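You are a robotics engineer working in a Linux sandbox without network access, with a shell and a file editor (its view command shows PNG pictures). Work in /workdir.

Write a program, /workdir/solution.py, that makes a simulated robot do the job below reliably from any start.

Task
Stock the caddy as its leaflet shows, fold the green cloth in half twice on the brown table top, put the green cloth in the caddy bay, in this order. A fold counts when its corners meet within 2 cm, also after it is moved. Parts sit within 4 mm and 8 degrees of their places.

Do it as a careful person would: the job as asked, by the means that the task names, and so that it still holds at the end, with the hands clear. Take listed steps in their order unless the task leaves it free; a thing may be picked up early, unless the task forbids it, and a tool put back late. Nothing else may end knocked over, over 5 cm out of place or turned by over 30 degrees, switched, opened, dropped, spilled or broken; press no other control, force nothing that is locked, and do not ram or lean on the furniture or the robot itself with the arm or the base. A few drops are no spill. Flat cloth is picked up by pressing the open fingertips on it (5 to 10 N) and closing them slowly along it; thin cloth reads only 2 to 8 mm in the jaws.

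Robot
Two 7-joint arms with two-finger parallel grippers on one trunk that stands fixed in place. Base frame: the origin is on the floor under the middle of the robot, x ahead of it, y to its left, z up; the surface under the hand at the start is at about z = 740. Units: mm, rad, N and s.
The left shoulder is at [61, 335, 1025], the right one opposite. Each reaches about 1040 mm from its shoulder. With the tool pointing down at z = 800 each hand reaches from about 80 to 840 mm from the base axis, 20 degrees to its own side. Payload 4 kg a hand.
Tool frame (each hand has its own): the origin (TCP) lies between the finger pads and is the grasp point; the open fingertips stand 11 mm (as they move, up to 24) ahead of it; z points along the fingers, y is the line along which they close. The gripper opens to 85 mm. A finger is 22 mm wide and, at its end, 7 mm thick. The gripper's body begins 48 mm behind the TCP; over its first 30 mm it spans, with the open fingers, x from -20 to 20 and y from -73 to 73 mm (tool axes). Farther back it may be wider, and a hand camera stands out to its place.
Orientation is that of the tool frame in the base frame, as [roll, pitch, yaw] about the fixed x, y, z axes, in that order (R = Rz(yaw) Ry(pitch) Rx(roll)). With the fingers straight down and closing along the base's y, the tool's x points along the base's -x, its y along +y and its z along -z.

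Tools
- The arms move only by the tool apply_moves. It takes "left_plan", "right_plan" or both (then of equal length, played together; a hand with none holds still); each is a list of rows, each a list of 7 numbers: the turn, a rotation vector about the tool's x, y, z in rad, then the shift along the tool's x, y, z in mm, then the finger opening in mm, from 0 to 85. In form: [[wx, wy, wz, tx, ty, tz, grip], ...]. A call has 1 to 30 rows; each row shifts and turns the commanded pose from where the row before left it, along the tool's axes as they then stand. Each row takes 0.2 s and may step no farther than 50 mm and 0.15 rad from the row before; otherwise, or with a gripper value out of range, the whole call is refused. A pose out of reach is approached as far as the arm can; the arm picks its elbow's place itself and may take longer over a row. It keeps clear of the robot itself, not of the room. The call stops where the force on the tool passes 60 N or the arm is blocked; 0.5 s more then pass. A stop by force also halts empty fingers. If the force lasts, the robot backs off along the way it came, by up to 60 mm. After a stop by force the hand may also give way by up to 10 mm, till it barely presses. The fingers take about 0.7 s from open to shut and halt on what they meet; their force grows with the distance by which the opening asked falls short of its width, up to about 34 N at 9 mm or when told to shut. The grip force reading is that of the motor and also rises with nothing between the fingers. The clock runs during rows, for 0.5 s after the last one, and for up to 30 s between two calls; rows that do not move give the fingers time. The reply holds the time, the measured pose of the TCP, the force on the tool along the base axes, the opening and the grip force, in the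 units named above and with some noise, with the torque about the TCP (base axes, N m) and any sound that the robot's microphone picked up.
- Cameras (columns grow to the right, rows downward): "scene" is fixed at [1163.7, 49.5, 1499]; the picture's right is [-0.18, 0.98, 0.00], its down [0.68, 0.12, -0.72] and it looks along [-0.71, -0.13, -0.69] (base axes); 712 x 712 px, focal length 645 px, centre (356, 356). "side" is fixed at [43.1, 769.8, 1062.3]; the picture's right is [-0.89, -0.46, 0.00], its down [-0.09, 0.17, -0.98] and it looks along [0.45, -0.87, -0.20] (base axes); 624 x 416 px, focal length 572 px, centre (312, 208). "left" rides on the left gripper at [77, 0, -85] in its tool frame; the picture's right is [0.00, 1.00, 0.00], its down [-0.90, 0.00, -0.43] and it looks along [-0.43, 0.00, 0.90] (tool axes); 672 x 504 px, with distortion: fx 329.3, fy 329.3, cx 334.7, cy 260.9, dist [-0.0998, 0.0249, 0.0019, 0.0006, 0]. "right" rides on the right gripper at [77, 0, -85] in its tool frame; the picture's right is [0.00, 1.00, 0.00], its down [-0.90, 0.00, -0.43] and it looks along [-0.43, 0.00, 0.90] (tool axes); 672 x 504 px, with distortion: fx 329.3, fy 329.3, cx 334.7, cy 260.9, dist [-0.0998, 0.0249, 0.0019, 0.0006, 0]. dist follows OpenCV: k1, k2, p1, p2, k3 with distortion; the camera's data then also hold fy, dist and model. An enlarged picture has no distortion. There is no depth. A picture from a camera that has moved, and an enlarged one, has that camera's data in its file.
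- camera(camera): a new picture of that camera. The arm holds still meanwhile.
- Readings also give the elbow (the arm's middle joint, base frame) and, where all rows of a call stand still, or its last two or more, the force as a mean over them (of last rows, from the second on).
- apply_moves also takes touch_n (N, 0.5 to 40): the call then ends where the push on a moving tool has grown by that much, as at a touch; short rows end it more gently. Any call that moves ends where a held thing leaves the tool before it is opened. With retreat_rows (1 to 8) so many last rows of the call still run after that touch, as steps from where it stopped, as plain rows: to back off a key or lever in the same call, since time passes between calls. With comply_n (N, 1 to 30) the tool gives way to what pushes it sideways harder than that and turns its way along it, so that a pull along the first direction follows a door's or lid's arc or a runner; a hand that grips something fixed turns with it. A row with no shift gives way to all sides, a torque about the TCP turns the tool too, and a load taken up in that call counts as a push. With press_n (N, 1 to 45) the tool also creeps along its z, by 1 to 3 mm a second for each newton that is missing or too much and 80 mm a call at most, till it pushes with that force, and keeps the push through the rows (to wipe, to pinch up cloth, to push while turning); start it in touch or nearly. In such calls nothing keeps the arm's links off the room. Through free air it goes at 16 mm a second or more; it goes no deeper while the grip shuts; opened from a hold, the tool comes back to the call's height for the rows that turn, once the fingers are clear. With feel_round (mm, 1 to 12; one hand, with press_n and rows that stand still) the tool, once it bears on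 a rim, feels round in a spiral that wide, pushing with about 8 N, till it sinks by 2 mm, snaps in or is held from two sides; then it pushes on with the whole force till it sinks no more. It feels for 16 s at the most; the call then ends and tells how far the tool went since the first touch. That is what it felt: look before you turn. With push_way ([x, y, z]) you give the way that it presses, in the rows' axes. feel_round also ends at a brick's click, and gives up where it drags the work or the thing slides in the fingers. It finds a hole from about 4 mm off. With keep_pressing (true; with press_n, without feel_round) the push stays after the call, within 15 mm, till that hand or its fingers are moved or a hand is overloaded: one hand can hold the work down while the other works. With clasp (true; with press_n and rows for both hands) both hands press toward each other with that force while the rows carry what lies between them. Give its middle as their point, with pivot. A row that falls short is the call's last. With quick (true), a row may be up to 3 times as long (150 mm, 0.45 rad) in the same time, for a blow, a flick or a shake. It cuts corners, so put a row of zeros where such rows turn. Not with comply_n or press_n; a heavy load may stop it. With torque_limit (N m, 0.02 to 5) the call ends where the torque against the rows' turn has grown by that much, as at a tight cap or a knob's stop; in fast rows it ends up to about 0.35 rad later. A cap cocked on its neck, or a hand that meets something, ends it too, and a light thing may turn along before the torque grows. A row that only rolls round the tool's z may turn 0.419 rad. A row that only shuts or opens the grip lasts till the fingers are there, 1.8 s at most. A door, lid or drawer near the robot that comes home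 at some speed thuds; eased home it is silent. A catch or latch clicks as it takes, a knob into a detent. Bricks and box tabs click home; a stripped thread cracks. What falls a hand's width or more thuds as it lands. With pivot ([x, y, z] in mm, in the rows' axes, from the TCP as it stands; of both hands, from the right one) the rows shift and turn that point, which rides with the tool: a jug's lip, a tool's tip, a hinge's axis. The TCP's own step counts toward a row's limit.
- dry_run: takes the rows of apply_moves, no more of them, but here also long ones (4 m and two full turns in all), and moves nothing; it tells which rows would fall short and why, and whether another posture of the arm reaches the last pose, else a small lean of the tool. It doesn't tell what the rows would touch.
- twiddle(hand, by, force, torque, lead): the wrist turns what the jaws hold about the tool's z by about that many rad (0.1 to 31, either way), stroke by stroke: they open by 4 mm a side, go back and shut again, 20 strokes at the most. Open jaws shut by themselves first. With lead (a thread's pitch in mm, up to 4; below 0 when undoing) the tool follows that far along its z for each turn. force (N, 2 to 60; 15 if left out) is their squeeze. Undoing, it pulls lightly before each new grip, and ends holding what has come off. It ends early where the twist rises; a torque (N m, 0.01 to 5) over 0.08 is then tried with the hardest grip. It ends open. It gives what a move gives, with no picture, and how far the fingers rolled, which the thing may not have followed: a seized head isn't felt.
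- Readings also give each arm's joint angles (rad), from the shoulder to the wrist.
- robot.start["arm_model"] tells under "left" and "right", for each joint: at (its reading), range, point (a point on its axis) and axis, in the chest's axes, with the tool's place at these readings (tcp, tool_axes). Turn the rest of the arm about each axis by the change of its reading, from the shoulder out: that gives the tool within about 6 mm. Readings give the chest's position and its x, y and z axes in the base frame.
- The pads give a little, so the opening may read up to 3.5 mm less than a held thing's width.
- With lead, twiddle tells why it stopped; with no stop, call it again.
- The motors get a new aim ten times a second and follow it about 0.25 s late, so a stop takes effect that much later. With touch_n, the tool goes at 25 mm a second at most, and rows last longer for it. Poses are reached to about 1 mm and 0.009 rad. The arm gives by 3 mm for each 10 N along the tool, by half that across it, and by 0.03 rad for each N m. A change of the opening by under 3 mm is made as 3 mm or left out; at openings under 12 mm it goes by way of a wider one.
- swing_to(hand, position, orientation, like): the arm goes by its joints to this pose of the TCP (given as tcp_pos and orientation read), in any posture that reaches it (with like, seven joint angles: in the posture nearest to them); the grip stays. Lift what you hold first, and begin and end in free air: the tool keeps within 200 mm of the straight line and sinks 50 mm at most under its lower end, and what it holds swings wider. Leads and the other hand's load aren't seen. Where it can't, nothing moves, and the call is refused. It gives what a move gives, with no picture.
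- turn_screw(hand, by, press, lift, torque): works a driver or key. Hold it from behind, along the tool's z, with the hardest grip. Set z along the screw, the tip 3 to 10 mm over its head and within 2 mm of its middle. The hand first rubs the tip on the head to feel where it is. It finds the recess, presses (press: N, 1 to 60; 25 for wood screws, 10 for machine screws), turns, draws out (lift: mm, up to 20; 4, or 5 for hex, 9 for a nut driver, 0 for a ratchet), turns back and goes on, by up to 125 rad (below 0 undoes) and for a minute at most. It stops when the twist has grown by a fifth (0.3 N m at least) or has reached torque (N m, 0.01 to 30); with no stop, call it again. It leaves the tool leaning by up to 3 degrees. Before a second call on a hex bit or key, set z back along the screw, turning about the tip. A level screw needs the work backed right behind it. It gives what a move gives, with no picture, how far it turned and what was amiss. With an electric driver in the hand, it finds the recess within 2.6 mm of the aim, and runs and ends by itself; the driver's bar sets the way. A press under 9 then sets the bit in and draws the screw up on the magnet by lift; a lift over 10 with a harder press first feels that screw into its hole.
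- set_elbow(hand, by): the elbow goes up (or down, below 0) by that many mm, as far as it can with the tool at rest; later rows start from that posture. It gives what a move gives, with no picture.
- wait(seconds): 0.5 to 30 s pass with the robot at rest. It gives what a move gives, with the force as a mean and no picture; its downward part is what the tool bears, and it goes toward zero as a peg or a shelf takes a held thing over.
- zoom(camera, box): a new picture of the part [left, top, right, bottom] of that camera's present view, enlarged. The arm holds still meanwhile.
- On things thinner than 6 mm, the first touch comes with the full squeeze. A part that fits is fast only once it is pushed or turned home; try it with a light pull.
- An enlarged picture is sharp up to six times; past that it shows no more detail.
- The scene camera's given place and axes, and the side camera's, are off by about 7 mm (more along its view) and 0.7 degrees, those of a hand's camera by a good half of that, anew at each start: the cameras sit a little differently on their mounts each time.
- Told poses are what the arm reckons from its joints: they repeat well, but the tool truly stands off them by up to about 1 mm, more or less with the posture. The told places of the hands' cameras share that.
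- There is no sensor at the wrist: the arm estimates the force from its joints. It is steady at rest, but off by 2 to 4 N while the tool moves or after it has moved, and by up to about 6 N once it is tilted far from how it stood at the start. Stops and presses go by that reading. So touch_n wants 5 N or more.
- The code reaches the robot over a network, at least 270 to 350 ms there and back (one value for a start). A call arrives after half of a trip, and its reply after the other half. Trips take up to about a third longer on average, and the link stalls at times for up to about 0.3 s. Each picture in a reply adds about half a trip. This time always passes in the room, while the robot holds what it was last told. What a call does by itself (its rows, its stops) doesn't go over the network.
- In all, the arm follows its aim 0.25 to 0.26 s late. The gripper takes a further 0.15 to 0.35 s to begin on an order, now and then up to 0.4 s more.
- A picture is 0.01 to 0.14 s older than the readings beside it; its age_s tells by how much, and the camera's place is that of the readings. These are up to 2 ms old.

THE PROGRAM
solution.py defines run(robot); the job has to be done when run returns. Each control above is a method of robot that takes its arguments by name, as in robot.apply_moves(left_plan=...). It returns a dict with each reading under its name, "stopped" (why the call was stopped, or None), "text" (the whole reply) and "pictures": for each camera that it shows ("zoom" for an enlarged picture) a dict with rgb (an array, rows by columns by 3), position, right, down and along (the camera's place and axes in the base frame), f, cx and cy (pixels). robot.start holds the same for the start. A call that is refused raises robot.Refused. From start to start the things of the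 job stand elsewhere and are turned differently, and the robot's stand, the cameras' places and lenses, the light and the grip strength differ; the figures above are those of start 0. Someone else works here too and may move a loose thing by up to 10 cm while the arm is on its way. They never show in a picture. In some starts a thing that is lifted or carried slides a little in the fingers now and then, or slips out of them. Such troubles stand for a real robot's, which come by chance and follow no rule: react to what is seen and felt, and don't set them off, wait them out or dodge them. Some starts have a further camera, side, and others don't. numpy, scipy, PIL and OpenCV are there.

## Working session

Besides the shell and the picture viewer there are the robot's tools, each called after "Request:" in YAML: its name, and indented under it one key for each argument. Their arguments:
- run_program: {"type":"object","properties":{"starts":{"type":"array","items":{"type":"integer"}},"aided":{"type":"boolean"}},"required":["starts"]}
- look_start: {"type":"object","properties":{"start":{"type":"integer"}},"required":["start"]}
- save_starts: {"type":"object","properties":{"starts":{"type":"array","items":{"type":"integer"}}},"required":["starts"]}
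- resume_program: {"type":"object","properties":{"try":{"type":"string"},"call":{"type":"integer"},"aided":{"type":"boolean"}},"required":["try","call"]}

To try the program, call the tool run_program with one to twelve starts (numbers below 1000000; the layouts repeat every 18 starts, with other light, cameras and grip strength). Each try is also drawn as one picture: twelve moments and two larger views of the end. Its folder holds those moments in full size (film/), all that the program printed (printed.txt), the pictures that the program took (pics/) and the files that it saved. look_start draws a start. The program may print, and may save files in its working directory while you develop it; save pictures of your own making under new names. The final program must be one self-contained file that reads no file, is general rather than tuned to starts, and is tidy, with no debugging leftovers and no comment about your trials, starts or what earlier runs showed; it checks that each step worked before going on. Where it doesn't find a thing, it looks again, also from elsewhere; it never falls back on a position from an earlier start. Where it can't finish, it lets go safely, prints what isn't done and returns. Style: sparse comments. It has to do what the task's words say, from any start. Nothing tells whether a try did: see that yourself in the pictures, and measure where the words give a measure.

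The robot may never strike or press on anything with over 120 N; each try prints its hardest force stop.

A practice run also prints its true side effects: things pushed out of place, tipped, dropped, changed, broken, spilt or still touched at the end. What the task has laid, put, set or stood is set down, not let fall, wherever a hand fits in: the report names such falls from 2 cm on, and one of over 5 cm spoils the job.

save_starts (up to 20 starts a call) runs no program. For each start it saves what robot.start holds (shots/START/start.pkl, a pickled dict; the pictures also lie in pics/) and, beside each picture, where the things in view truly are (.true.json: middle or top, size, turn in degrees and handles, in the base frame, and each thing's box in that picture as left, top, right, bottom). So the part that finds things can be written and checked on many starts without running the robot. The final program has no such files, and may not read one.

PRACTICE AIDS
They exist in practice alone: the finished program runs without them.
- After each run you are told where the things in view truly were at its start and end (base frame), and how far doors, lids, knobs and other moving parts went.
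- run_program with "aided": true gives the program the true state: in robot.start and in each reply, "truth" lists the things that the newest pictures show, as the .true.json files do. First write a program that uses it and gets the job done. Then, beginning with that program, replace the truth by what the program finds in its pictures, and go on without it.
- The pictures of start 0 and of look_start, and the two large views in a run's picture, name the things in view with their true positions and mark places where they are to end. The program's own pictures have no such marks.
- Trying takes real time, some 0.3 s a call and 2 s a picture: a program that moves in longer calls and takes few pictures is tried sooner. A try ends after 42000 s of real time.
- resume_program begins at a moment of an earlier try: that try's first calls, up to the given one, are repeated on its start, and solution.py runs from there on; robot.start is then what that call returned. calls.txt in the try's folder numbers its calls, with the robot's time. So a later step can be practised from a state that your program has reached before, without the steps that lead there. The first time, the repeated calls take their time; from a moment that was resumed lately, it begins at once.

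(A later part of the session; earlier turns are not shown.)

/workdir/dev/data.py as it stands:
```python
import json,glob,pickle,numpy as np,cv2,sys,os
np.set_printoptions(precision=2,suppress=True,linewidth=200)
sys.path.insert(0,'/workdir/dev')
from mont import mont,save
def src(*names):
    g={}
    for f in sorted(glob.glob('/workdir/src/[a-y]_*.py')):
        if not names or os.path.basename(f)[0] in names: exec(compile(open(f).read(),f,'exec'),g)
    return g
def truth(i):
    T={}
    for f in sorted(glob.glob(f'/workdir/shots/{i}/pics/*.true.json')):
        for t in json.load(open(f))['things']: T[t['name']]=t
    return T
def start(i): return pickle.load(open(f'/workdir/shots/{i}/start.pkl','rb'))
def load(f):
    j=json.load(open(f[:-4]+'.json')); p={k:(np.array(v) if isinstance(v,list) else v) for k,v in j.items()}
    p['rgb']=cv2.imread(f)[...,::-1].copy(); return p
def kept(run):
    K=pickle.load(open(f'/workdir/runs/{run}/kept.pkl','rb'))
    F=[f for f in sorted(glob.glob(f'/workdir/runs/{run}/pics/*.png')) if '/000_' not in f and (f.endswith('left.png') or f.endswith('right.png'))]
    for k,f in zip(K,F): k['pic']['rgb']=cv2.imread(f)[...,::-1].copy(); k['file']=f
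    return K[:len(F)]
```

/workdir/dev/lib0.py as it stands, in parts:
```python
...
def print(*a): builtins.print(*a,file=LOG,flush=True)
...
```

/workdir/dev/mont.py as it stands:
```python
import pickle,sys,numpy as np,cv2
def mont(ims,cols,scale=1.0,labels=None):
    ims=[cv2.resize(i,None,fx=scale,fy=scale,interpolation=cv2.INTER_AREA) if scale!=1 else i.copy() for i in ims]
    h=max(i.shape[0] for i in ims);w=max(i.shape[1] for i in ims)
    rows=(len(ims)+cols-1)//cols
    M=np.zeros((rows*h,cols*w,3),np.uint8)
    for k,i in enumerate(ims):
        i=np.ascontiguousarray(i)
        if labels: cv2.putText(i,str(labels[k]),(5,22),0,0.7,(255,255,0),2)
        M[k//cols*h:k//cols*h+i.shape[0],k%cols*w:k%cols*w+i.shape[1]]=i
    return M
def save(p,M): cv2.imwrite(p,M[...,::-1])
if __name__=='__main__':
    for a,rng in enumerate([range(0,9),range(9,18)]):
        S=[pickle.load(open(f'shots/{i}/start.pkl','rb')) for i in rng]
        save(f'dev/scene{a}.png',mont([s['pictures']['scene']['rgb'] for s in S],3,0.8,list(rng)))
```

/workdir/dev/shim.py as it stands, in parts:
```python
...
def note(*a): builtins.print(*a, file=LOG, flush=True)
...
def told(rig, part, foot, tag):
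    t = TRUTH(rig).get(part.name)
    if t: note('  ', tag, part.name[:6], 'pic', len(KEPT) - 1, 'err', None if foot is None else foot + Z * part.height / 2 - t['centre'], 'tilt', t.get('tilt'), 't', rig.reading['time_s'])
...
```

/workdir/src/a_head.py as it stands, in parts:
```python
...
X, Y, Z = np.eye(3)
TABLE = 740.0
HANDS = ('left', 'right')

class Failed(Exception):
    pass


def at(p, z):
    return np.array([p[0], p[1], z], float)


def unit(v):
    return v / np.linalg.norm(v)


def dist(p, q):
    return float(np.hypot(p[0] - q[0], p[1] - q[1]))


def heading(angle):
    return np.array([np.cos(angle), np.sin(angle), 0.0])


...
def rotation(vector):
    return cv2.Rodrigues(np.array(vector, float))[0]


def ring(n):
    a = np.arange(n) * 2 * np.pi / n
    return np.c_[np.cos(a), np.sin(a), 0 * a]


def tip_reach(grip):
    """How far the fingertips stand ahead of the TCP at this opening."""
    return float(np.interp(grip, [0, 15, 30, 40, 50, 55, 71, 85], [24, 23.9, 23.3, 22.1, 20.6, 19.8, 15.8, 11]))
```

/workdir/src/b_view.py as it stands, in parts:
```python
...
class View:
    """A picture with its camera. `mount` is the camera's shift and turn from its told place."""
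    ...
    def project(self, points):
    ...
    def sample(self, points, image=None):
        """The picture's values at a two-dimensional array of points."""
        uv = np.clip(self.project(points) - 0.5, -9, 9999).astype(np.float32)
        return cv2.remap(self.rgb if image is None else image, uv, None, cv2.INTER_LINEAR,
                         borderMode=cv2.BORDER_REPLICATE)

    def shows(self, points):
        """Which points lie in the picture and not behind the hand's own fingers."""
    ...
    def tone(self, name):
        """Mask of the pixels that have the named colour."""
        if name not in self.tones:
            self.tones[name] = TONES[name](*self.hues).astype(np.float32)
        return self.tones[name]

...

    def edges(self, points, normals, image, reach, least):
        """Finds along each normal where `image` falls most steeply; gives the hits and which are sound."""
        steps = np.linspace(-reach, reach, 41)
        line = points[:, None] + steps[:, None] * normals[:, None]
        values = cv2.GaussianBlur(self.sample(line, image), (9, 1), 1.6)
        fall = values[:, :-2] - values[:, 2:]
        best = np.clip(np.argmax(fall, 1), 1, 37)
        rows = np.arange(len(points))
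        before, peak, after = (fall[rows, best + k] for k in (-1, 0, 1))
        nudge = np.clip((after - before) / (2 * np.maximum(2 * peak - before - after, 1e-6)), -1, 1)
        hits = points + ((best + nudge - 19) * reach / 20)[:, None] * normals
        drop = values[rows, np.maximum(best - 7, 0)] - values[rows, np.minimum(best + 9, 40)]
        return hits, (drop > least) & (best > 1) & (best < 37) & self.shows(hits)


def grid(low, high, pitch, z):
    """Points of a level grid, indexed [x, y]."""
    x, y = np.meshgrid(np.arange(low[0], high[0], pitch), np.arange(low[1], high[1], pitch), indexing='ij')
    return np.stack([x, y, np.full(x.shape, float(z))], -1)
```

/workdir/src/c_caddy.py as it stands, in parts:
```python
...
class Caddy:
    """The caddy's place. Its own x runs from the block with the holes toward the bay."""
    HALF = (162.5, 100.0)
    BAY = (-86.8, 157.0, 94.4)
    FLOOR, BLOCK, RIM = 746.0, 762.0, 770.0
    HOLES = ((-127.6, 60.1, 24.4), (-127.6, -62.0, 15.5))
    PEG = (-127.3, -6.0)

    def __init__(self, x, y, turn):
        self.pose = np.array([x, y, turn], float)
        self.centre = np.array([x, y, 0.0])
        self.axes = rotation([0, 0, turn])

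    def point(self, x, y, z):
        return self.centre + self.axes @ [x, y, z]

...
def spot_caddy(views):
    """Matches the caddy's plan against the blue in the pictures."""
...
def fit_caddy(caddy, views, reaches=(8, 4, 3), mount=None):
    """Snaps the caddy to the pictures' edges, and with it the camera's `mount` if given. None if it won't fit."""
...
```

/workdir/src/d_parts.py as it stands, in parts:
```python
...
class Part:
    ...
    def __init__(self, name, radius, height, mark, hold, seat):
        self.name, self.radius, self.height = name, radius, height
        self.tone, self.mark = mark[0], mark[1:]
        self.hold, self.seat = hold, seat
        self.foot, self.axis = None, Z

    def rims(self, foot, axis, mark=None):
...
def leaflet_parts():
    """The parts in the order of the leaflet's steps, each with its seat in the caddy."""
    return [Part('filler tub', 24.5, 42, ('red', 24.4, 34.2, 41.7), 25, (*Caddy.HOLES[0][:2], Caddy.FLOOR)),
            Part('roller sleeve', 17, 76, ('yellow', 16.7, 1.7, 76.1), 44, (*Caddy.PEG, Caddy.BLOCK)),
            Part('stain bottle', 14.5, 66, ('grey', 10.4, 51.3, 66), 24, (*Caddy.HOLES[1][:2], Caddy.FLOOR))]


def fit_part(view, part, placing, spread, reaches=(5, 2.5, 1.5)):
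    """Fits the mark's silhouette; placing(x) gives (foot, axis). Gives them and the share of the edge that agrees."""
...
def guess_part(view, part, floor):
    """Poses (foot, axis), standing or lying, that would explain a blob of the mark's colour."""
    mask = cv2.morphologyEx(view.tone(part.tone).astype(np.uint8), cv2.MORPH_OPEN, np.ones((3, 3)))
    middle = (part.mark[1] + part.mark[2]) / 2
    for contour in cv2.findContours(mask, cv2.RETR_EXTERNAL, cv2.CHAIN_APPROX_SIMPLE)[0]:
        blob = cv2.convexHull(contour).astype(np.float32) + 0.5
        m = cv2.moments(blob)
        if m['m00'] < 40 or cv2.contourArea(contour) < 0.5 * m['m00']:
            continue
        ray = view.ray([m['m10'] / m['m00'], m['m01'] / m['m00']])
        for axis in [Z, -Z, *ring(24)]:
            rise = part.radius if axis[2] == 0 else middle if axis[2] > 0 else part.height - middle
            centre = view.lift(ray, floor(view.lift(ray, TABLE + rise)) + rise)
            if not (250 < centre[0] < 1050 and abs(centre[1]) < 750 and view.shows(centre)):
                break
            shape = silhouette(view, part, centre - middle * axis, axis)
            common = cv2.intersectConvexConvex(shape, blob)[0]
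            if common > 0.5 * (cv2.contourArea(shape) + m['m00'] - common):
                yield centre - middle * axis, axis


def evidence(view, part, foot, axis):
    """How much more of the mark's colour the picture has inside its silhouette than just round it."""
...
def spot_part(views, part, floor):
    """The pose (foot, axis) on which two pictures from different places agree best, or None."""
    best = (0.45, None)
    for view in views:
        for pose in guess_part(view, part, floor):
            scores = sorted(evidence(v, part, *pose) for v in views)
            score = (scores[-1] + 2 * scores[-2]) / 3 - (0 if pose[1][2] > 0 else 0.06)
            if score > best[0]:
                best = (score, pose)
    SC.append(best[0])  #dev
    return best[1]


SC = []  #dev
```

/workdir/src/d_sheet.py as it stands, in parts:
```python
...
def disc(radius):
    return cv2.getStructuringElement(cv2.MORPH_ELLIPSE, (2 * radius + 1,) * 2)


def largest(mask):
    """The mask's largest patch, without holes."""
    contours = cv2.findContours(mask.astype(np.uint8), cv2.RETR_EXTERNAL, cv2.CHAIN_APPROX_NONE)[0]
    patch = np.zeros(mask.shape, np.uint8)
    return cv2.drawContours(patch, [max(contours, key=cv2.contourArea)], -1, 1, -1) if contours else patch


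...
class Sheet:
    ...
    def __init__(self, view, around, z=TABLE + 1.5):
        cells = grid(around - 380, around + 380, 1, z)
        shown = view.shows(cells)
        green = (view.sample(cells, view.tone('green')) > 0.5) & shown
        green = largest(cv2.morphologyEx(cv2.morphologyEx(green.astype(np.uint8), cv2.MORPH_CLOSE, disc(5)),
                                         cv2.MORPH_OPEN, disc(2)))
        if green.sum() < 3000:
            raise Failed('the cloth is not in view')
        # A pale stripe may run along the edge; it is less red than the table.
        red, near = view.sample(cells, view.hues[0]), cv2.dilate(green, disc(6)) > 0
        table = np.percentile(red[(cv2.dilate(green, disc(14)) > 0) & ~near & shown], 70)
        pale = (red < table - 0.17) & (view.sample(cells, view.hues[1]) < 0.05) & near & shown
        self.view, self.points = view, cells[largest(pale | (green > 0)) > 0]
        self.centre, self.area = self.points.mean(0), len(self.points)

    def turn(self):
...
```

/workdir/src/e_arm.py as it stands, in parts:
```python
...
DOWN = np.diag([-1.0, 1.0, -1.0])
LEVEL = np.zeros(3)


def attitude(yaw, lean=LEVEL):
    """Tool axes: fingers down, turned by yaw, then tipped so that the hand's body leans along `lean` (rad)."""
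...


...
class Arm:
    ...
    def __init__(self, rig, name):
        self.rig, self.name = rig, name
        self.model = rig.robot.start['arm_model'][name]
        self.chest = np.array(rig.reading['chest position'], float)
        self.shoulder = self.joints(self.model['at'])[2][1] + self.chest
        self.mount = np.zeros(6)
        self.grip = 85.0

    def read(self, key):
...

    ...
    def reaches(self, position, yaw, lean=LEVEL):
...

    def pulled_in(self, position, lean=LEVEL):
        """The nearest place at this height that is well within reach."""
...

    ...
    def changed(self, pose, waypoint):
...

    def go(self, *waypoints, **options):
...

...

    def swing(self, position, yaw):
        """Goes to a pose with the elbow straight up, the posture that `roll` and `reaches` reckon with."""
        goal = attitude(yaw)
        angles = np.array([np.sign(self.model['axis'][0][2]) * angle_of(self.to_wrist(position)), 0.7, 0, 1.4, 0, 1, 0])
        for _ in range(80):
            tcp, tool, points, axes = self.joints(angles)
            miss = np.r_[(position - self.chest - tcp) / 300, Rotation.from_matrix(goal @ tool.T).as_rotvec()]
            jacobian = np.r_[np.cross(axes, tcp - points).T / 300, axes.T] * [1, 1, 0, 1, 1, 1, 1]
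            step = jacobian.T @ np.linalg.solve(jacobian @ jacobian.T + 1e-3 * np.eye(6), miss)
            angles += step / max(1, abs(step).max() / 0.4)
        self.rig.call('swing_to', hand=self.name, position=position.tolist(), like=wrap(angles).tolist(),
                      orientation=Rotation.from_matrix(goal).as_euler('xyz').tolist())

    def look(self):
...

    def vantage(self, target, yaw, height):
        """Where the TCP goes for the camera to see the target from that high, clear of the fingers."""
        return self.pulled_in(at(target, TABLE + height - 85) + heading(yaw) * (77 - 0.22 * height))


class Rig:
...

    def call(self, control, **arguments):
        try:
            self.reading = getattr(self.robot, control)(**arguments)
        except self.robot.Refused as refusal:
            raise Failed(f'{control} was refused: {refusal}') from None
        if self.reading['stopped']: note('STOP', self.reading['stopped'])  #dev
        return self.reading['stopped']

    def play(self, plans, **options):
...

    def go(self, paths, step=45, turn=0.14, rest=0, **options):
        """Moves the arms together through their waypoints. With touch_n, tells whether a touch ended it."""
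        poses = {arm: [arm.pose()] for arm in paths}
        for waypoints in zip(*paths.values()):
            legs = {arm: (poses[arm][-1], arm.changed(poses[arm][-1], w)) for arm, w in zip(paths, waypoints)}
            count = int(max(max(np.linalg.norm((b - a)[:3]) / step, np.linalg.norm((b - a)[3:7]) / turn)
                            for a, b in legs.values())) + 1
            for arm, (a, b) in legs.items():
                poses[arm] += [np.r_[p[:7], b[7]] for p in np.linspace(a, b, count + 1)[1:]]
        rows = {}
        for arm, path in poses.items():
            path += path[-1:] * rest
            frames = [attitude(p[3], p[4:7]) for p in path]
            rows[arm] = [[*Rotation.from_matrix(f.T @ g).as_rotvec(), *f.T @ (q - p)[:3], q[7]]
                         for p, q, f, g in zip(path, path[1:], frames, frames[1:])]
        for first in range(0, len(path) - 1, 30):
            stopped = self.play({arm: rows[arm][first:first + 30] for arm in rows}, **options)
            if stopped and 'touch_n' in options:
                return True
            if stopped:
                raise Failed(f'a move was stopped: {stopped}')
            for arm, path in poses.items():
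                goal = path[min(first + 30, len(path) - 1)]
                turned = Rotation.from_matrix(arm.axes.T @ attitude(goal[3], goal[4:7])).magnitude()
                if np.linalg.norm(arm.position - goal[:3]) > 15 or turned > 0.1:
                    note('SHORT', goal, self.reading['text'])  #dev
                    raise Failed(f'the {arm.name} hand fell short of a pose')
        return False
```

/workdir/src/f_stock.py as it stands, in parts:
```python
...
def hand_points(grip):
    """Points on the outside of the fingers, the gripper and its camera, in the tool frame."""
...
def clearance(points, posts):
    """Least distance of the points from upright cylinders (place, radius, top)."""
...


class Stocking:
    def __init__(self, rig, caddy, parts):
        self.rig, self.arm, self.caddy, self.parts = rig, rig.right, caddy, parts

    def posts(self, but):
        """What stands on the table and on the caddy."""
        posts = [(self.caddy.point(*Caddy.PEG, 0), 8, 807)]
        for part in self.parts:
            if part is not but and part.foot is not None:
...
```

```bash
cd /workdir; python3 - <<'E'
p='src/d_sheet.py'; s=open(p).read()
s=s.replace("""        self.view, self.points = view, cells[largest(pale | (green > 0)) > 0]
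        self.centre, self.area = self.points.mean(0), len(self.points)
""","""        self.view, self.cells, self.mask = view, cells, largest(pale | (green > 0))
        self.points = cells[self.mask > 0]
        self.centre, self.area = self.points.mean(0), len(self.points)

    def edge(self, origin, way):
        \"\"\"Where the line from the origin along `way` leaves the cloth.\"\"\"
        offsets = self.points - origin
        along = (offsets @ way)[abs(offsets @ np.cross(Z, way)) < 8]
        if len(along) < 200:
            raise Failed('the cloth lies oddly')
        return origin + way * (np.sort(along)[-48:].mean() + 1.5)

    def unmoved(self, view, near):
        \"\"\"Whether a later picture shows the outline still in its place round that point.\"\"\"
        close = (np.linalg.norm((self.cells - near)[..., :2], axis=-1) < 170) & view.shows(self.cells)
        green = view.sample(self.cells, view.tone('green'))
        inner, outer = (change(self.mask, disc(8)) != change(self.mask, disc(20)) for change in (cv2.erode, cv2.dilate))
        note('  unmoved', (inner & close).sum(), green[inner & close].mean(), green[outer & close].mean())  #dev
        return green[inner & close].sum() > 0.8 * (inner & close).sum() > 400 and green[outer & close].mean() < 0.1
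""")
open(p,'w').write(s)

p='src/e_arm.py'; s=open(p).read()
s=s.replace("""    def swing(self, position, yaw):
        \"\"\"Goes to a pose with the elbow straight up, the posture that `roll` and `reaches` reckon with.\"\"\"
        goal = attitude(yaw)
""","""    def swing(self, position):
        \"\"\"Goes there with the elbow straight up, the posture that `roll` and `reaches` reckon with.\"\"\"
        goal = attitude(np.pi + np.sign(self.read('joint angles')[6]) * np.pi / 2)
""")
s=s.replace("""        return self.pulled_in(at(target, TABLE + height - 85) + heading(yaw) * (77 - 0.22 * height))
""","""        return self.pulled_in(at(target, TABLE + height - 85) + heading(yaw) * (77 - 0.2 * height))

    def fly(self, position, yaw, lean=LEVEL, **more):
        \"\"\"Goes there over everything that stands on the table.\"\"\"
        here, height = self.pose(), max(position[2], CRUISE)
        self.go(dict(to=self.pulled_in(at(here, max(here[2], CRUISE)), here[4:7])),
                dict(to=self.pulled_in(at(position, height), lean), yaw=yaw, lean=lean, **more), dict(to=position))

    def look_at(self, target, yaw, height):
        position = self.vantage(target, yaw, height)
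        roll = self.roll(position, yaw)
        self.fly(position, yaw + np.clip(roll, 0.55, 2 * np.pi - 0.55) - roll)
        return self.look()

    def park(self):
        self.fly(self.home, np.pi, grip=85)
""")
s=s.replace("""        self.mount = np.zeros(6)
        self.grip = 85.0
""","""        self.home = np.array([380, np.sign(self.shoulder[1]) * 480, 1020])
        self.mount, self.grip = np.zeros(6), 85.0
""")
s=s.replace("LEVEL = np.zeros(3)\n","LEVEL = np.zeros(3)\nCRUISE = 895.0\n")
s=s.replace("""            count = int(max(""","""            if all(abs(b - a).max() < 0.01 for a, b in legs.values()) and len(next(iter(paths.values()))) > 1:
                continue
            count = int(max(""") if False else s
s=s.replace("""    def call(self, control""","""    def fixed_views(self):
        \"\"\"New pictures of the cameras that stand in the room.\"\"\"
        return [View(self.robot.camera(camera=name)['pictures'][name])
                for name in self.robot.start['pictures'] if name not in HANDS]

    def call(self, control""")
open(p,'w').write(s)

p='src/f_stock.py'; s=open(p).read()
i=s.index('class Stocking:')
s=s[:i]+'''def tilt_of(held):
    """How far the hand leans, away from its camera, when what it holds is upright."""
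    return np.arctan2(held[1][0], -held[1][2])


class Stocking:
    """Finds the caddy and the parts and seats them, with the right hand. `held` is (foot, axis) in the tool frame."""

    def __init__(self, rig):
        self.rig, self.arm, self.parts = rig, rig.right, leaflet_parts()
        self.caddy = None

    def views_round(self, place):
        turns = (-1, 0, 1) if self.arm.pose()[3] < np.pi else (1, 0, -1)
        return [self.arm.look_at(place - 35 * k * Y, np.pi + k * np.pi / 2, 400) for k in turns]

    def survey(self):
        """Finds the caddy and the parts beside it, and sets the hand camera's mount by the caddy."""
        arm = self.arm
        views = [View(picture, arm.mount if name == arm.name else None, 85 if name in HANDS else None)
                 for name, picture in self.rig.robot.start['pictures'].items()]
        older = [view for view in views if view.mount is arm.mount]
        guess = spot_caddy(older) or spot_caddy(views)
        arm.swing(arm.vantage(guess.centre if guess else arm.position, np.pi, 400))
        for attempt in range(4):
            views = self.views_round((guess.centre if guess else at((560, -300 + 150 * attempt), 0)) + 95 * Y)
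            guess = spot_caddy(views)
            self.caddy = guess and fit_caddy(guess, views + older, (14, 8, 4, 3), arm.mount)
            if self.caddy:
                self.spot_parts(views)
                return
            arm.mount[:], older = 0, []
            guess = guess or spot_caddy(self.rig.fixed_views())
        raise Failed('the caddy was not found')

    def find_caddy(self):
        for offset in (0, 150 * Y, -150 * Y):
            views = self.views_round(self.caddy.centre + offset)
            guess = spot_caddy(views)
            caddy = guess and fit_caddy(guess, views, (14, 8, 4, 3))
            if caddy:
                self.caddy = caddy
                for part in self.parts:
                    part.foot = caddy.point(*part.seat) if part.seated else part.foot
                return
        raise Failed('the caddy was not found again')

    def spot_parts(self, views):
        """Notes where the pictures show the parts that are still loose; gives those."""
        poses = {part: spot_part(views, part, self.caddy.floor) for part in self.parts if not part.seated}
        for part, pose in poses.items():
            part.foot, part.axis = pose or (part.foot, part.axis)
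            told(self.rig, part, pose and pose[0], f'spot {pose and pose[1]}')  #dev
        return [part for part, pose in poses.items() if pose]

    def find(self, part):
        """Looks for the part where it was last seen, and then over the rest of the table."""
        places = [self.caddy.centre + offset for offset in (150 * Y, 0, 330 * Y, -200 * Y)]
        for place in places if part.foot is None else [part.foot, *places]:
            if part in self.spot_parts(self.views_round(place)):
                return
        raise Failed(f'the {part.name} was not found')

    def posts(self, but):
        """What stands on the table and on the caddy."""
        posts = [(self.caddy.point(*Caddy.PEG, 0), 8, Caddy.PEG_TOP)]
        for part in self.parts:
            if part is not but and part.foot is not None:
                ends = (part.foot, part.foot + part.axis * part.height)
                top = max(ends[0][2], ends[1][2]) + part.radius * (1 - abs(part.axis[2]))
                posts += [(p, part.radius, top) for p in ends]
        return posts

    def room(self, part, position, yaw, lean, grip):
        """How much room the hand has in this pose."""
        points = position + hand_points(grip) @ attitude(yaw, lean).T
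        own = self.caddy.own(points)
        outside = (abs(own[:, :2]) - Caddy.HALF).max(1)
        inside = np.min([own[:, 0] - Caddy.BAY[0], Caddy.BAY[1] - own[:, 0], Caddy.BAY[2] - abs(own[:, 1])], 0)
        return min(clearance(points, self.posts(part)), np.max([outside, inside, own[:, 2] - Caddy.RIM + 16], 0).min())

    def grasp_pose(self, part):
        """The pose with most room round a standing part; the hand leans only as far as the reach asks."""
        opening, options = 2 * part.radius + 18, []
        for yaw in np.arange(0, 2 * np.pi, np.pi / 12):
            for tilt in (0, 0.15, -0.15, 0.3, -0.3, 0.45, -0.45, 0.6, -0.6):
                lean = tilt * heading(yaw)
                position = part.foot + Z * (part.hold + tip_reach(2 * part.radius) * np.cos(tilt) + 11 * abs(tilt))
                if self.arm.reaches(position + 60 * Z, yaw, lean):
                    room = self.room(part, position, yaw, lean, opening)
                    # The leaflet may stand right behind a far part, leaning back.
                    points = position + hand_points(opening) @ attitude(yaw, lean).T
                    behind = max(part.foot[0] + part.radius + 8, self.caddy.centre[0] + Caddy.HALF[0])
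                    room = min(room, (behind + 0.4 * (points[:, 2] - TABLE) - points[:, 0]).min())
                    turn = abs(self.arm.roll(position, yaw, lean) - np.pi)
                    options.append((min(room, 22) - 25 * abs(tilt) - turn, position, yaw, lean))
        if not options:
            raise Failed(f'the {part.name} is out of reach')
        return max(options, key=lambda o: o[0])[1:]

    def seat_yaw(self, part, held):
        """The yaw with most room at the part's seat."""
        options = []
        for yaw in self.caddy.pose[2] + np.arange(0, 2 * np.pi, np.pi / 8):
            lean = tilt_of(held) * heading(yaw)
            position = self.caddy.point(*part.seat) - attitude(yaw, lean) @ held[0]
            if self.arm.reaches(position + 80 * Z, yaw, lean):
                room = self.room(part, position, yaw, lean, 2 * part.radius + 14)
                inward = -heading(yaw) @ unit(self.caddy.centre - at(position, 0))
                options.append((min(room, 18) + 3 * inward - abs(self.arm.roll(position, yaw, lean) - np.pi), yaw))
        if not options:
            raise Failed(f'the seat of the {part.name} is out of reach')
        return max(options)[1]

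    def measure(self, part, reaches):
        """Sharpens the place of a standing part by a new picture; tells whether it is still there."""
        view = self.arm.look()
        foot, _, agree = fit_part(view, part, lambda x: (part.foot + at(x, 0), Z), np.full(2, 2.0 * reaches[0]), reaches)
        told(self.rig, part, foot, f'measure {agree:.2f} {evidence(view, part, foot, Z):.2f}')  #dev
        if agree < 0.3 or evidence(view, part, foot, Z) < 0.3:
            return False
        part.foot = foot
        return True

    def pick(self, part):
        arm, opening = self.arm, 2 * part.radius + 18
        position, yaw, lean = self.grasp_pose(part)
        offset, above = position - part.foot, Z * (part.height - part.hold + 18)
        arm.fly(arm.pulled_in(at(position, CRUISE), lean), yaw, lean, grip=opening)
        if not self.measure(part, (9, 5, 2.5)):
            raise Mishap(f'the {part.name} is not where it was')
        arm.go(dict(to=part.foot + offset + above))
        if not self.measure(part, (5, 2.5, 1.5)):
            raise Mishap(f'the {part.name} is not where it was')
        if arm.go(dict(to=part.foot + offset + above - 10 * Z), dict(to=part.foot + offset), touch_n=12):
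            raise Mishap(f'the hand met something on its way to the {part.name}')
        arm.go(dict(grip=2 * part.radius - 12), rest=2)
        note('grip', part.name, arm.width, arm.read('finger_force'), 'lean', lean, 'yaw', round(yaw, 2))  #dev
        if abs(arm.width - 2 * part.radius + 1) > 5:
            raise Mishap(f'the {part.name} is not in the jaws')
        self.measure(part, (3, 2, 1.5))
        return (part.foot - arm.position) @ arm.axes, Z @ arm.axes

    def in_hand(self, view, part, held):
        """How the part now sits in the jaws, by the picture."""
        origin, tool = self.arm.position, self.arm.axes

        def placing(x):
            turn = rotation(x[3] * Y)
            return origin + tool @ (turn @ held[0] + x[:3]), tool @ turn @ held[1]

        foot, axis, agree = fit_part(view, part, placing, np.array([4, 0.5, 4, 0.08]), (8, 4, 2.5, 1.5))
        note('  in hand', (foot - origin) @ tool - held[0], 57 * (axis @ tool - held[1]), round(agree, 2), self.arm.width)  #dev
        told(self.rig, part, origin + tool @ held[0], 'held')  #dev
        if agree < 0.3 or abs(self.arm.width - 2 * part.radius + 1) > 5:
            raise Mishap(f'the {part.name} slipped')
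        return (foot - origin) @ tool, axis @ tool

    def carry(self, part, held, foot, yaw):
        """Takes the held part upright to that place, as low as what stands between allows."""
        arm, lean = self.arm, tilt_of(held) * heading(yaw)
        start = arm.pose()
        end = arm.changed(start, dict(to=foot - attitude(yaw, lean) @ held[0], yaw=yaw, lean=lean))
        points = np.r_[hand_points(2 * part.radius), held[0] + part.radius * ring(12), [held[0]]]
        way = np.concatenate([at(p, end[2]) + points @ attitude(p[3], p[4:7]).T for p in np.linspace(start, end, 40)])
        rise = next((r for r in range(0, 90, 10) if clearance(way + r * Z, self.posts(part)) > 9), 90)
        arm.go(dict(z=end[2] + rise), dict(to=end[:3] + rise * Z, yaw=yaw, lean=lean), dict(to=end[:3]), step=35)

    def line_up(self, part, held):
        """Brings the part over its seat, until a picture shows both as they were thought to be."""
        for _ in range(5):
            above = self.caddy.point(*part.seat[:2], max(part.entry + 12, Caddy.RIM + 12))
            self.carry(part, held, above, self.seat_yaw(part, held))
            view = self.arm.look()
            now, caddy = self.in_hand(view, part, held), fit_caddy(self.caddy, [view], (5, 3, 2))
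            note('  caddy', caddy and caddy.point(*part.seat) - self.caddy.point(*part.seat))  #dev
            if caddy is None:
                self.find_caddy()
            elif np.linalg.norm(now[0] - held[0]) > 4 or abs(tilt_of(now) - tilt_of(held)) > 0.07:
                held = now
            else:
                self.caddy = caddy
                return held
        raise Mishap(f'the {part.name} could not be lined up with its seat')

    def insert(self, part, held):
        arm, seat = self.arm, self.caddy.point(*part.seat)
        goal, depth = seat - arm.axes @ held[0], part.entry - seat[2]
        arm.go(dict(to=goal + Z * (depth + 5)))
        touched = arm.go(dict(to=goal + Z * (depth + 3)), dict(to=goal), touch_n=8, step=4)
        note('  down', touched, arm.position - goal, arm.read('contact_force'))  #dev
        if touched and arm.position[2] - goal[2] > 5:
            self.rig.play({arm: [[0] * 6 + [arm.grip]] * 3}, press_n=10, feel_round=3, push_way=(-Z @ arm.axes).tolist())
            note('  felt', arm.position - goal)  #dev
        return arm.position[2] - goal[2] < 5

    def release(self, part):
        self.arm.go(dict(grip=2 * part.radius + 12))
        self.arm.go(dict(by=Z * (part.height - part.hold + 25)))

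    def sits(self, view, part):
        seat = self.caddy.point(*part.seat)
        foot, _, agree = fit_part(view, part, lambda x: (seat + x, Z), np.full(3, 5.0))
        told(self.rig, part, foot, f'sits {agree:.2f} {foot - seat}')  #dev
        return agree > 0.3 and dist(foot, seat) < 4 and abs(foot[2] - seat[2]) < 6

    def stock(self, part):
        for attempt in range(5):
            try:
                if attempt or part.foot is None:
                    self.find(part)
                held = self.pick(part)
                for _ in range(3):
                    held = self.line_up(part, held)
                    if self.insert(part, held):
                        break
                self.release(part)
                part.foot = self.caddy.point(*part.seat)
                part.seated = self.sits(self.arm.look(), part)
                if part.seated:
                    return
            except Mishap as mishap:
                note('MISHAP', mishap)  #dev
                self.arm.look(); self.rig.fixed_views()  #dev
                self.arm.go(dict(grip=min(85, 2 * part.radius + 18)))
        raise Failed(f'the {part.name} could not be seated')


'''
open(p,'w').write(s)

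p='src/a_head.py'; s=open(p).read()
s=s.replace("""class Failed(Exception):
    pass
""","""class Failed(Exception):
    \"\"\"The job cannot go on.\"\"\"


class Mishap(Failed):
    \"\"\"A step went wrong, and may be tried again.\"\"\"
""")
open(p,'w').write(s)
p='src/e_arm.py'; s=open(p).read()
s=s.replace("raise Failed(f'a move was stopped","raise Mishap(f'a move was stopped").replace("raise Failed(f'the {arm.name} hand fell short","raise Mishap(f'the {arm.name} hand fell short")
open(p,'w').write(s)
p='src/c_caddy.py'; s=open(p).read()
s=s.replace("FLOOR, BLOCK, RIM = 746.0, 762.0, 770.0","FLOOR, BLOCK, RIM, PEG_TOP = 746.0, 762.0, 770.0, 807.0")
open(p,'w').write(s)
p='src/d_parts.py'; s=open(p).read()
s=s.replace("""        self.foot, self.axis = None, Z
""","""        self.entry = Caddy.PEG_TOP if seat[2] == Caddy.BLOCK else Caddy.BLOCK
        self.foot, self.axis, self.seated = None, Z, False
""")
s=s.replace("for axis in [Z, -Z, *ring(24)]:","for axis in [Z, *ring(24)]:").replace("rise = part.radius if axis[2] == 0 else middle if axis[2] > 0 else part.height - middle","rise = middle if axis[2] else part.radius").replace("(0 if pose[1][2] > 0 else 0.06)","(0 if pose[1][2] else 0.06)")
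s=s.replace("    SC.append(best[0])  #dev\n","").replace("SC = []  #dev\n","")
open(p,'w').write(s)
E
cd dev; cat > t15.py <<'E'
from data import *
np.set_printoptions(precision=1)
g=src('a','b','c','d'); globals().update(g)
P=leaflet_parts()
for st in (20,22,24,27,29,30,32):
    K=kept(f'012_start{st}'); out=[]
    for j,k in enumerate(K[6:22]):
        for p in P:
            t=k['truth'][p.name]; tf=np.array(t['centre'])-Z*p.height/2
            if dist(tf,k['pos'])<25 and k['hand']=='right':
                v=View(k['pic'],k['mount'],k['width'])
                f,_,ag=fit_part(v,p,lambda x:(tf+[3,-3,0]+at(x,0),Z),np.full(2,10.),(5,2.5,1.5))
                out.append(f"{p.tone[0]}{ag:.2f}/{evidence(v,p,f,Z):.2f}")
    print(st,*out)
E
python3 t15.py
```

```text
20 r1.00/0.99 r0.95/0.90 r0.95/0.97 r1.00/0.98 y0.63/0.92 y0.61/0.74 y0.85/0.75 y0.82/0.75 y0.87/0.94 g1.00/0.88 g0.85/0.75 g0.95/0.74 g0.72/0.75
22 r1.00/0.98 r1.00/0.90 r1.00/0.94 r1.00/0.99 y0.55/0.96 y0.58/0.53 y0.95/0.53 y0.86/0.53 y0.98/0.93 g1.00/0.91 g0.92/0.90 g0.83/0.52 g0.68/0.76
24 r1.00/0.99 r1.00/0.83 r1.00/0.94 r1.00/0.99 y0.60/0.92 y0.58/0.92 y0.55/0.76 y1.00/0.75 y1.00/0.93 g1.00/0.87 g0.54/0.00 g0.50/0.00 g0.58/0.00 g0.60/0.73
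27 r1.00/0.99 r1.02/0.76 r0.98/0.97 r1.00/0.99 y0.62/0.97 y0.37/0.75 y0.97/0.74 y0.95/0.96 g1.00/0.84 g0.91/0.79 g0.58/0.60 g0.65/0.75
29 r1.00/0.99 r1.00/0.86 r1.00/0.97 r1.00/0.97 r1.00/0.99 y0.57/0.93 y0.54/0.76 y0.89/0.81 y0.90/0.94 g1.00/0.84 g1.00/0.53 g0.50/0.51 g0.63/0.74
30 r1.00/0.98 r0.97/0.95 r1.00/0.96 r1.00/0.97 y0.62/0.95 y0.45/0.58 y0.89/0.57 y0.97/0.55 y0.93/0.93 g1.00/0.93 g0.79/0.86 g0.92/0.59 g0.78/0.73
32 r1.00/0.97 r1.00/0.62 r1.00/0.96 r1.00/0.99 y0.67/0.84 y0.51/0.74 y1.00/0.81 y0.95/0.93 g0.72/0.75 g0.96/0.05 g0.00/0.05 g0.73/0.68
```

```bash
cd /workdir/dev; cat > t16.py <<'E'
from data import *
g=src('a','b','c','d'); globals().update(g)
P=leaflet_parts(); I=[];L=[]
for st in (24,32,29):
    K=kept(f'012_start{st}'); n=0
    for p in (P[2],P[1]):
      ks=[]
      for j,k in enumerate(K[6:22]):
        t=k['truth'][p.name]; tf=np.array(t['centre'])-Z*p.height/2
        if dist(tf,k['pos'])<25 and k['hand']=='right': ks.append((k,tf))
      for k,tf in ([ks[1],ks[2],ks[-1]]):
        v=View(k['pic'],k['mount'],k['width']); u=v.project(tf+Z*p.height*.6).astype(int)
        im=cv2.copyMakeBorder(k['pic']['rgb'],150,150,150,150,0)[u[1]:u[1]+300,u[0]:u[0]+300]
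        I.append(im); L.append(str(st))
save('a.png',mont(I,6,0.9,L))
E
python3 t16.py
```

```text
(no output)
```

View /workdir/dev/a.png

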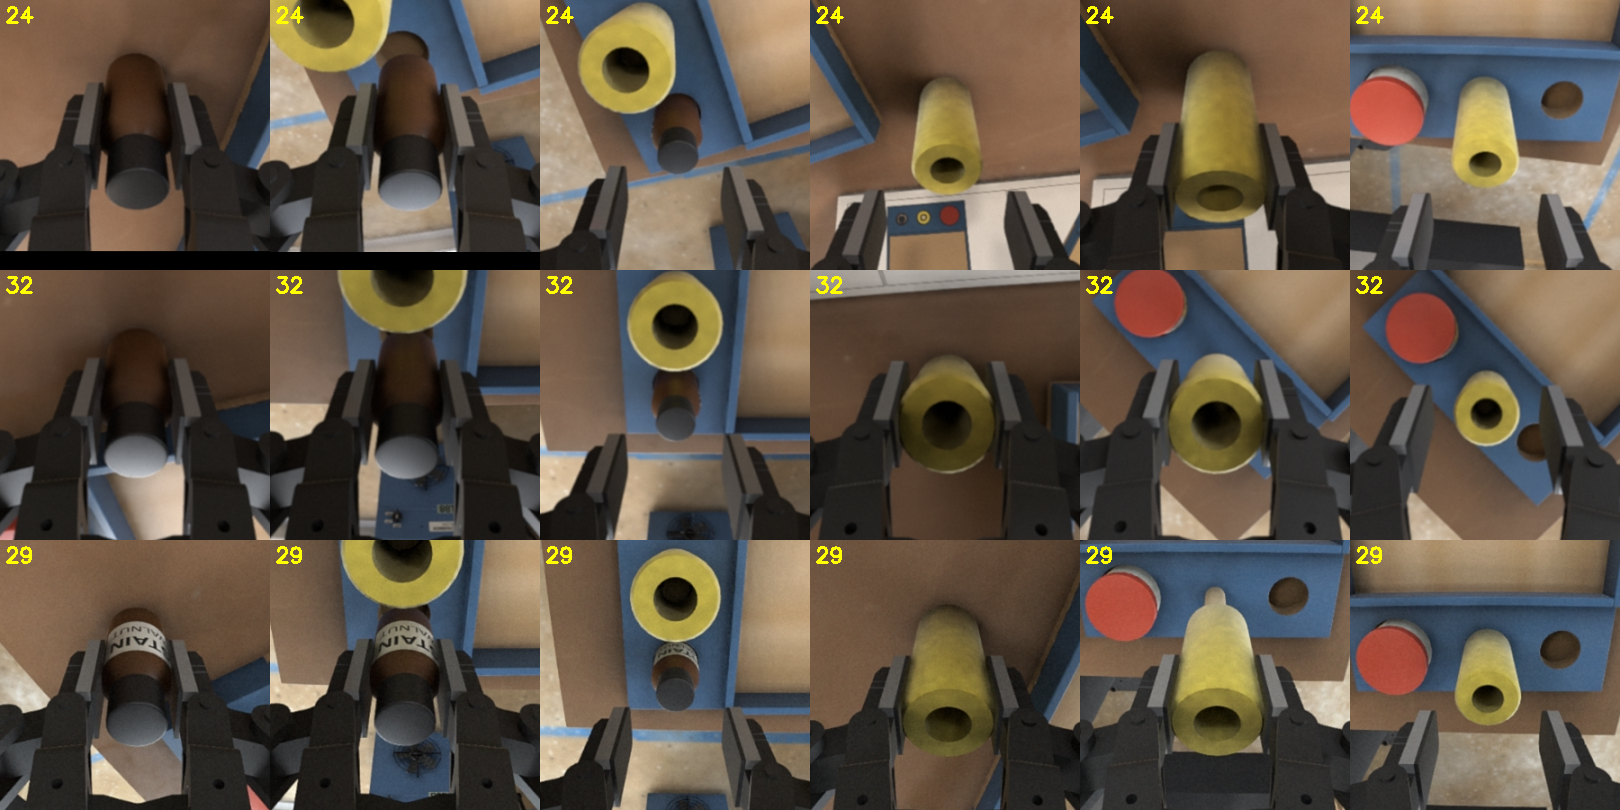

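```bash
cd /workdir; python3 - <<'E'
p='src/b_view.py'; s=open(p).read()
a=s.index('    def edges('); b=s.index('def grid')
s=s[:a]+'''    def edges(self, points, normals, image, reach, least):
        """Finds along each normal where a grey `image` falls, or a colour one changes, most steeply.

        Gives the hits and which of them are sound."""
        def fall(a, b):
            return a - b if image.ndim == 2 else np.linalg.norm(a - b, axis=-1)

        steps = np.linspace(-reach, reach, 41)
        line = points[:, None] + steps[:, None] * normals[:, None]
        values = cv2.GaussianBlur(self.sample(line, image), (9, 1), 1.6)
        slope = fall(values[:, :-2], values[:, 2:])
        best = np.clip(np.argmax(slope, 1), 1, 37)
        rows = np.arange(len(points))
        before, peak, after = (slope[rows, best + k] for k in (-1, 0, 1))
        nudge = np.clip((after - before) / (2 * np.maximum(2 * peak - before - after, 1e-6)), -1, 1)
        hits = points + ((best + nudge - 19) * reach / 20)[:, None] * normals
        drop = fall(values[rows, np.maximum(best - 7, 0)], values[rows, np.minimum(best + 9, 40)])
        return hits, (drop > least) & (best > 1) & (best < 37) & self.shows(hits)


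'''+s[b:]
open(p,'w').write(s)
E
cd dev; cat > t17.py <<'E'
from data import *
np.set_printoptions(precision=1)
g=src('a','b','c','d'); globals().update(g)
P=leaflet_parts()
def fit(k,p,held,mode,reaches):
    v=View(k['pic'],k['mount'],k['width'])
    if mode=='rgb': v.contrast=lambda n: v.rgb
    if mode=='log': v.contrast=lambda n: 40*np.log(v.rgb+10)
    o,tool=k['pos'],k['axes']
    def placing(x):
        turn=rotation(x[3]*Y); return o+tool@(turn@held[0]+x[:3]), tool@turn@held[1]
    f,a,ag=fit_part(v,p,placing,np.array([4,.5,4,.08]),reaches)
    return (f-o)@tool,a@tool,ag
for p in P:
  D=[]
  for st in (20,22,24,27,29,30,32):
    K=kept(f'012_start{st}'); ks=[]
    for k in K[6:22]:
        t=k['truth'][p.name]; tf=np.array(t['centre'])-Z*p.height/2
        if dist(tf,k['pos'])<45 and k['hand']=='right' and abs(k['width']-2*p.radius)<4: ks.append((k,tf))
    D.append(ks)
  for mode in ('tone','rgb','log'):
    out=[];pert=[]
    for ks in D:
        k,tf=ks[0]; v=View(k['pic'],k['mount'],k['width'])
        if mode=='rgb': v.contrast=lambda n: v.rgb
        if mode=='log': v.contrast=lambda n: 40*np.log(v.rgb+10)
        f,_,ag=fit_part(v,p,lambda x:(at(tf,TABLE)+at(x,0),Z),np.full(2,6.),(3,2,1.5))
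        held=((f-k['pos'])@k['axes'],Z@k['axes'])
        F,A,ag2=fit(ks[1][0],p,held,mode,(3,2,1.5))
        out.append(f"{(F-held[0])[0]:.1f},{(F-held[0])[2]:.1f},{57*(A-held[1])[0]:.0f}|{ag2:.1f}")
        for d,t in (((0,0,-7),0),((3,0,0),0),((0,0,0),.15)):
            R=rotation(t*Y); F,A,ag2=fit(ks[1][0],p,(R@held[0]+d,R@held[1]),mode,(8,4,2.5,1.5)); pert.append(np.linalg.norm(F-held[0]))
    print(p.tone,mode,*out,' pert',np.median(np.reshape(pert,(-1,3)),0),np.max(pert).round(1))
E
python3 t17.py
```

```text
red tone -0.5,0.4,1|1.0 -1.3,-0.8,0|1.0 -1.1,0.2,0|1.0 0.6,0.7,-0|1.0 1.1,-0.1,0|1.0 1.3,0.5,-0|1.0 -0.8,0.3,-0|1.0  pert [1.2 1.3 1.3] 1.6
red rgb 0.3,-0.0,1|1.0 -1.4,-0.7,0|1.0 -1.1,0.2,0|1.0 0.7,0.3,0|1.0 1.1,-0.1,0|1.0 0.7,0.9,0|1.0 -0.7,0.2,-0|1.0  pert [1.1 1.2 1.1] 1.6
red log -0.0,0.4,1|1.0 -1.5,-0.6,0|1.0 -1.7,0.5,1|0.9 0.7,0.5,0|0.9 1.0,0.1,0|1.0 0.7,1.0,0|1.0 -0.7,0.4,-0|1.0  pert [1.3 1.3 1.2] 5.1
yellow tone -0.1,-0.3,-0|0.9 -1.5,-0.6,1|1.0 1.8,0.1,-1|1.0 0.5,0.1,0|1.0 0.3,0.0,-0|0.9 -0.0,0.1,0|1.0 -0.3,-0.2,0|1.0  pert [0.7 1.4 0.6] 2.5
yellow rgb -0.5,-0.4,0|1.0 0.2,-0.6,-0|1.0 2.0,-0.3,-1|1.0 1.2,0.1,-0|0.9 0.7,-0.3,-0|0.9 0.3,0.2,0|1.0 0.1,0.0,-0|0.8  pert [1.1 2.3 0.8] 12.8
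yellow log -0.3,-0.4,0|0.9 -0.8,-0.9,0|0.9 2.2,-0.4,-1|0.9 1.1,-0.0,-0|0.9 0.9,-0.4,-0|0.8 0.5,0.1,-0|0.9 0.2,0.1,-0|1.0  pert [1.3 2.6 1.2] 21.7
grey tone -1.0,0.1,-0|0.9 0.8,0.1,0|0.8 0.1,0.2,0|0.0 0.0,-0.2,-0|0.6 3.3,-5.7,1|0.9 -0.1,-0.9,-0|0.8 0.2,-0.4,-0|0.0  pert [4.6 2.  7. ] 10.0
grey rgb -1.0,0.0,-0|0.9 0.9,-0.2,1|0.9 0.0,-0.0,0|0.0 -0.5,-0.0,0|0.9 -0.3,-0.1,0|0.9 -0.3,0.2,-1|0.7 -0.4,-0.1,0|0.9  pert [14.2  1.5  1.9] 33.3
grey log -1.0,0.2,-0|0.9 0.8,-0.2,1|0.9 -0.1,0.3,0|0.8 0.1,-0.3,-0|0.9 -0.0,-0.3,0|1.0 -0.9,0.1,-0|0.8 -0.6,-0.3,1|1.0  pert [9.8 3.  2.7] 28.0
```

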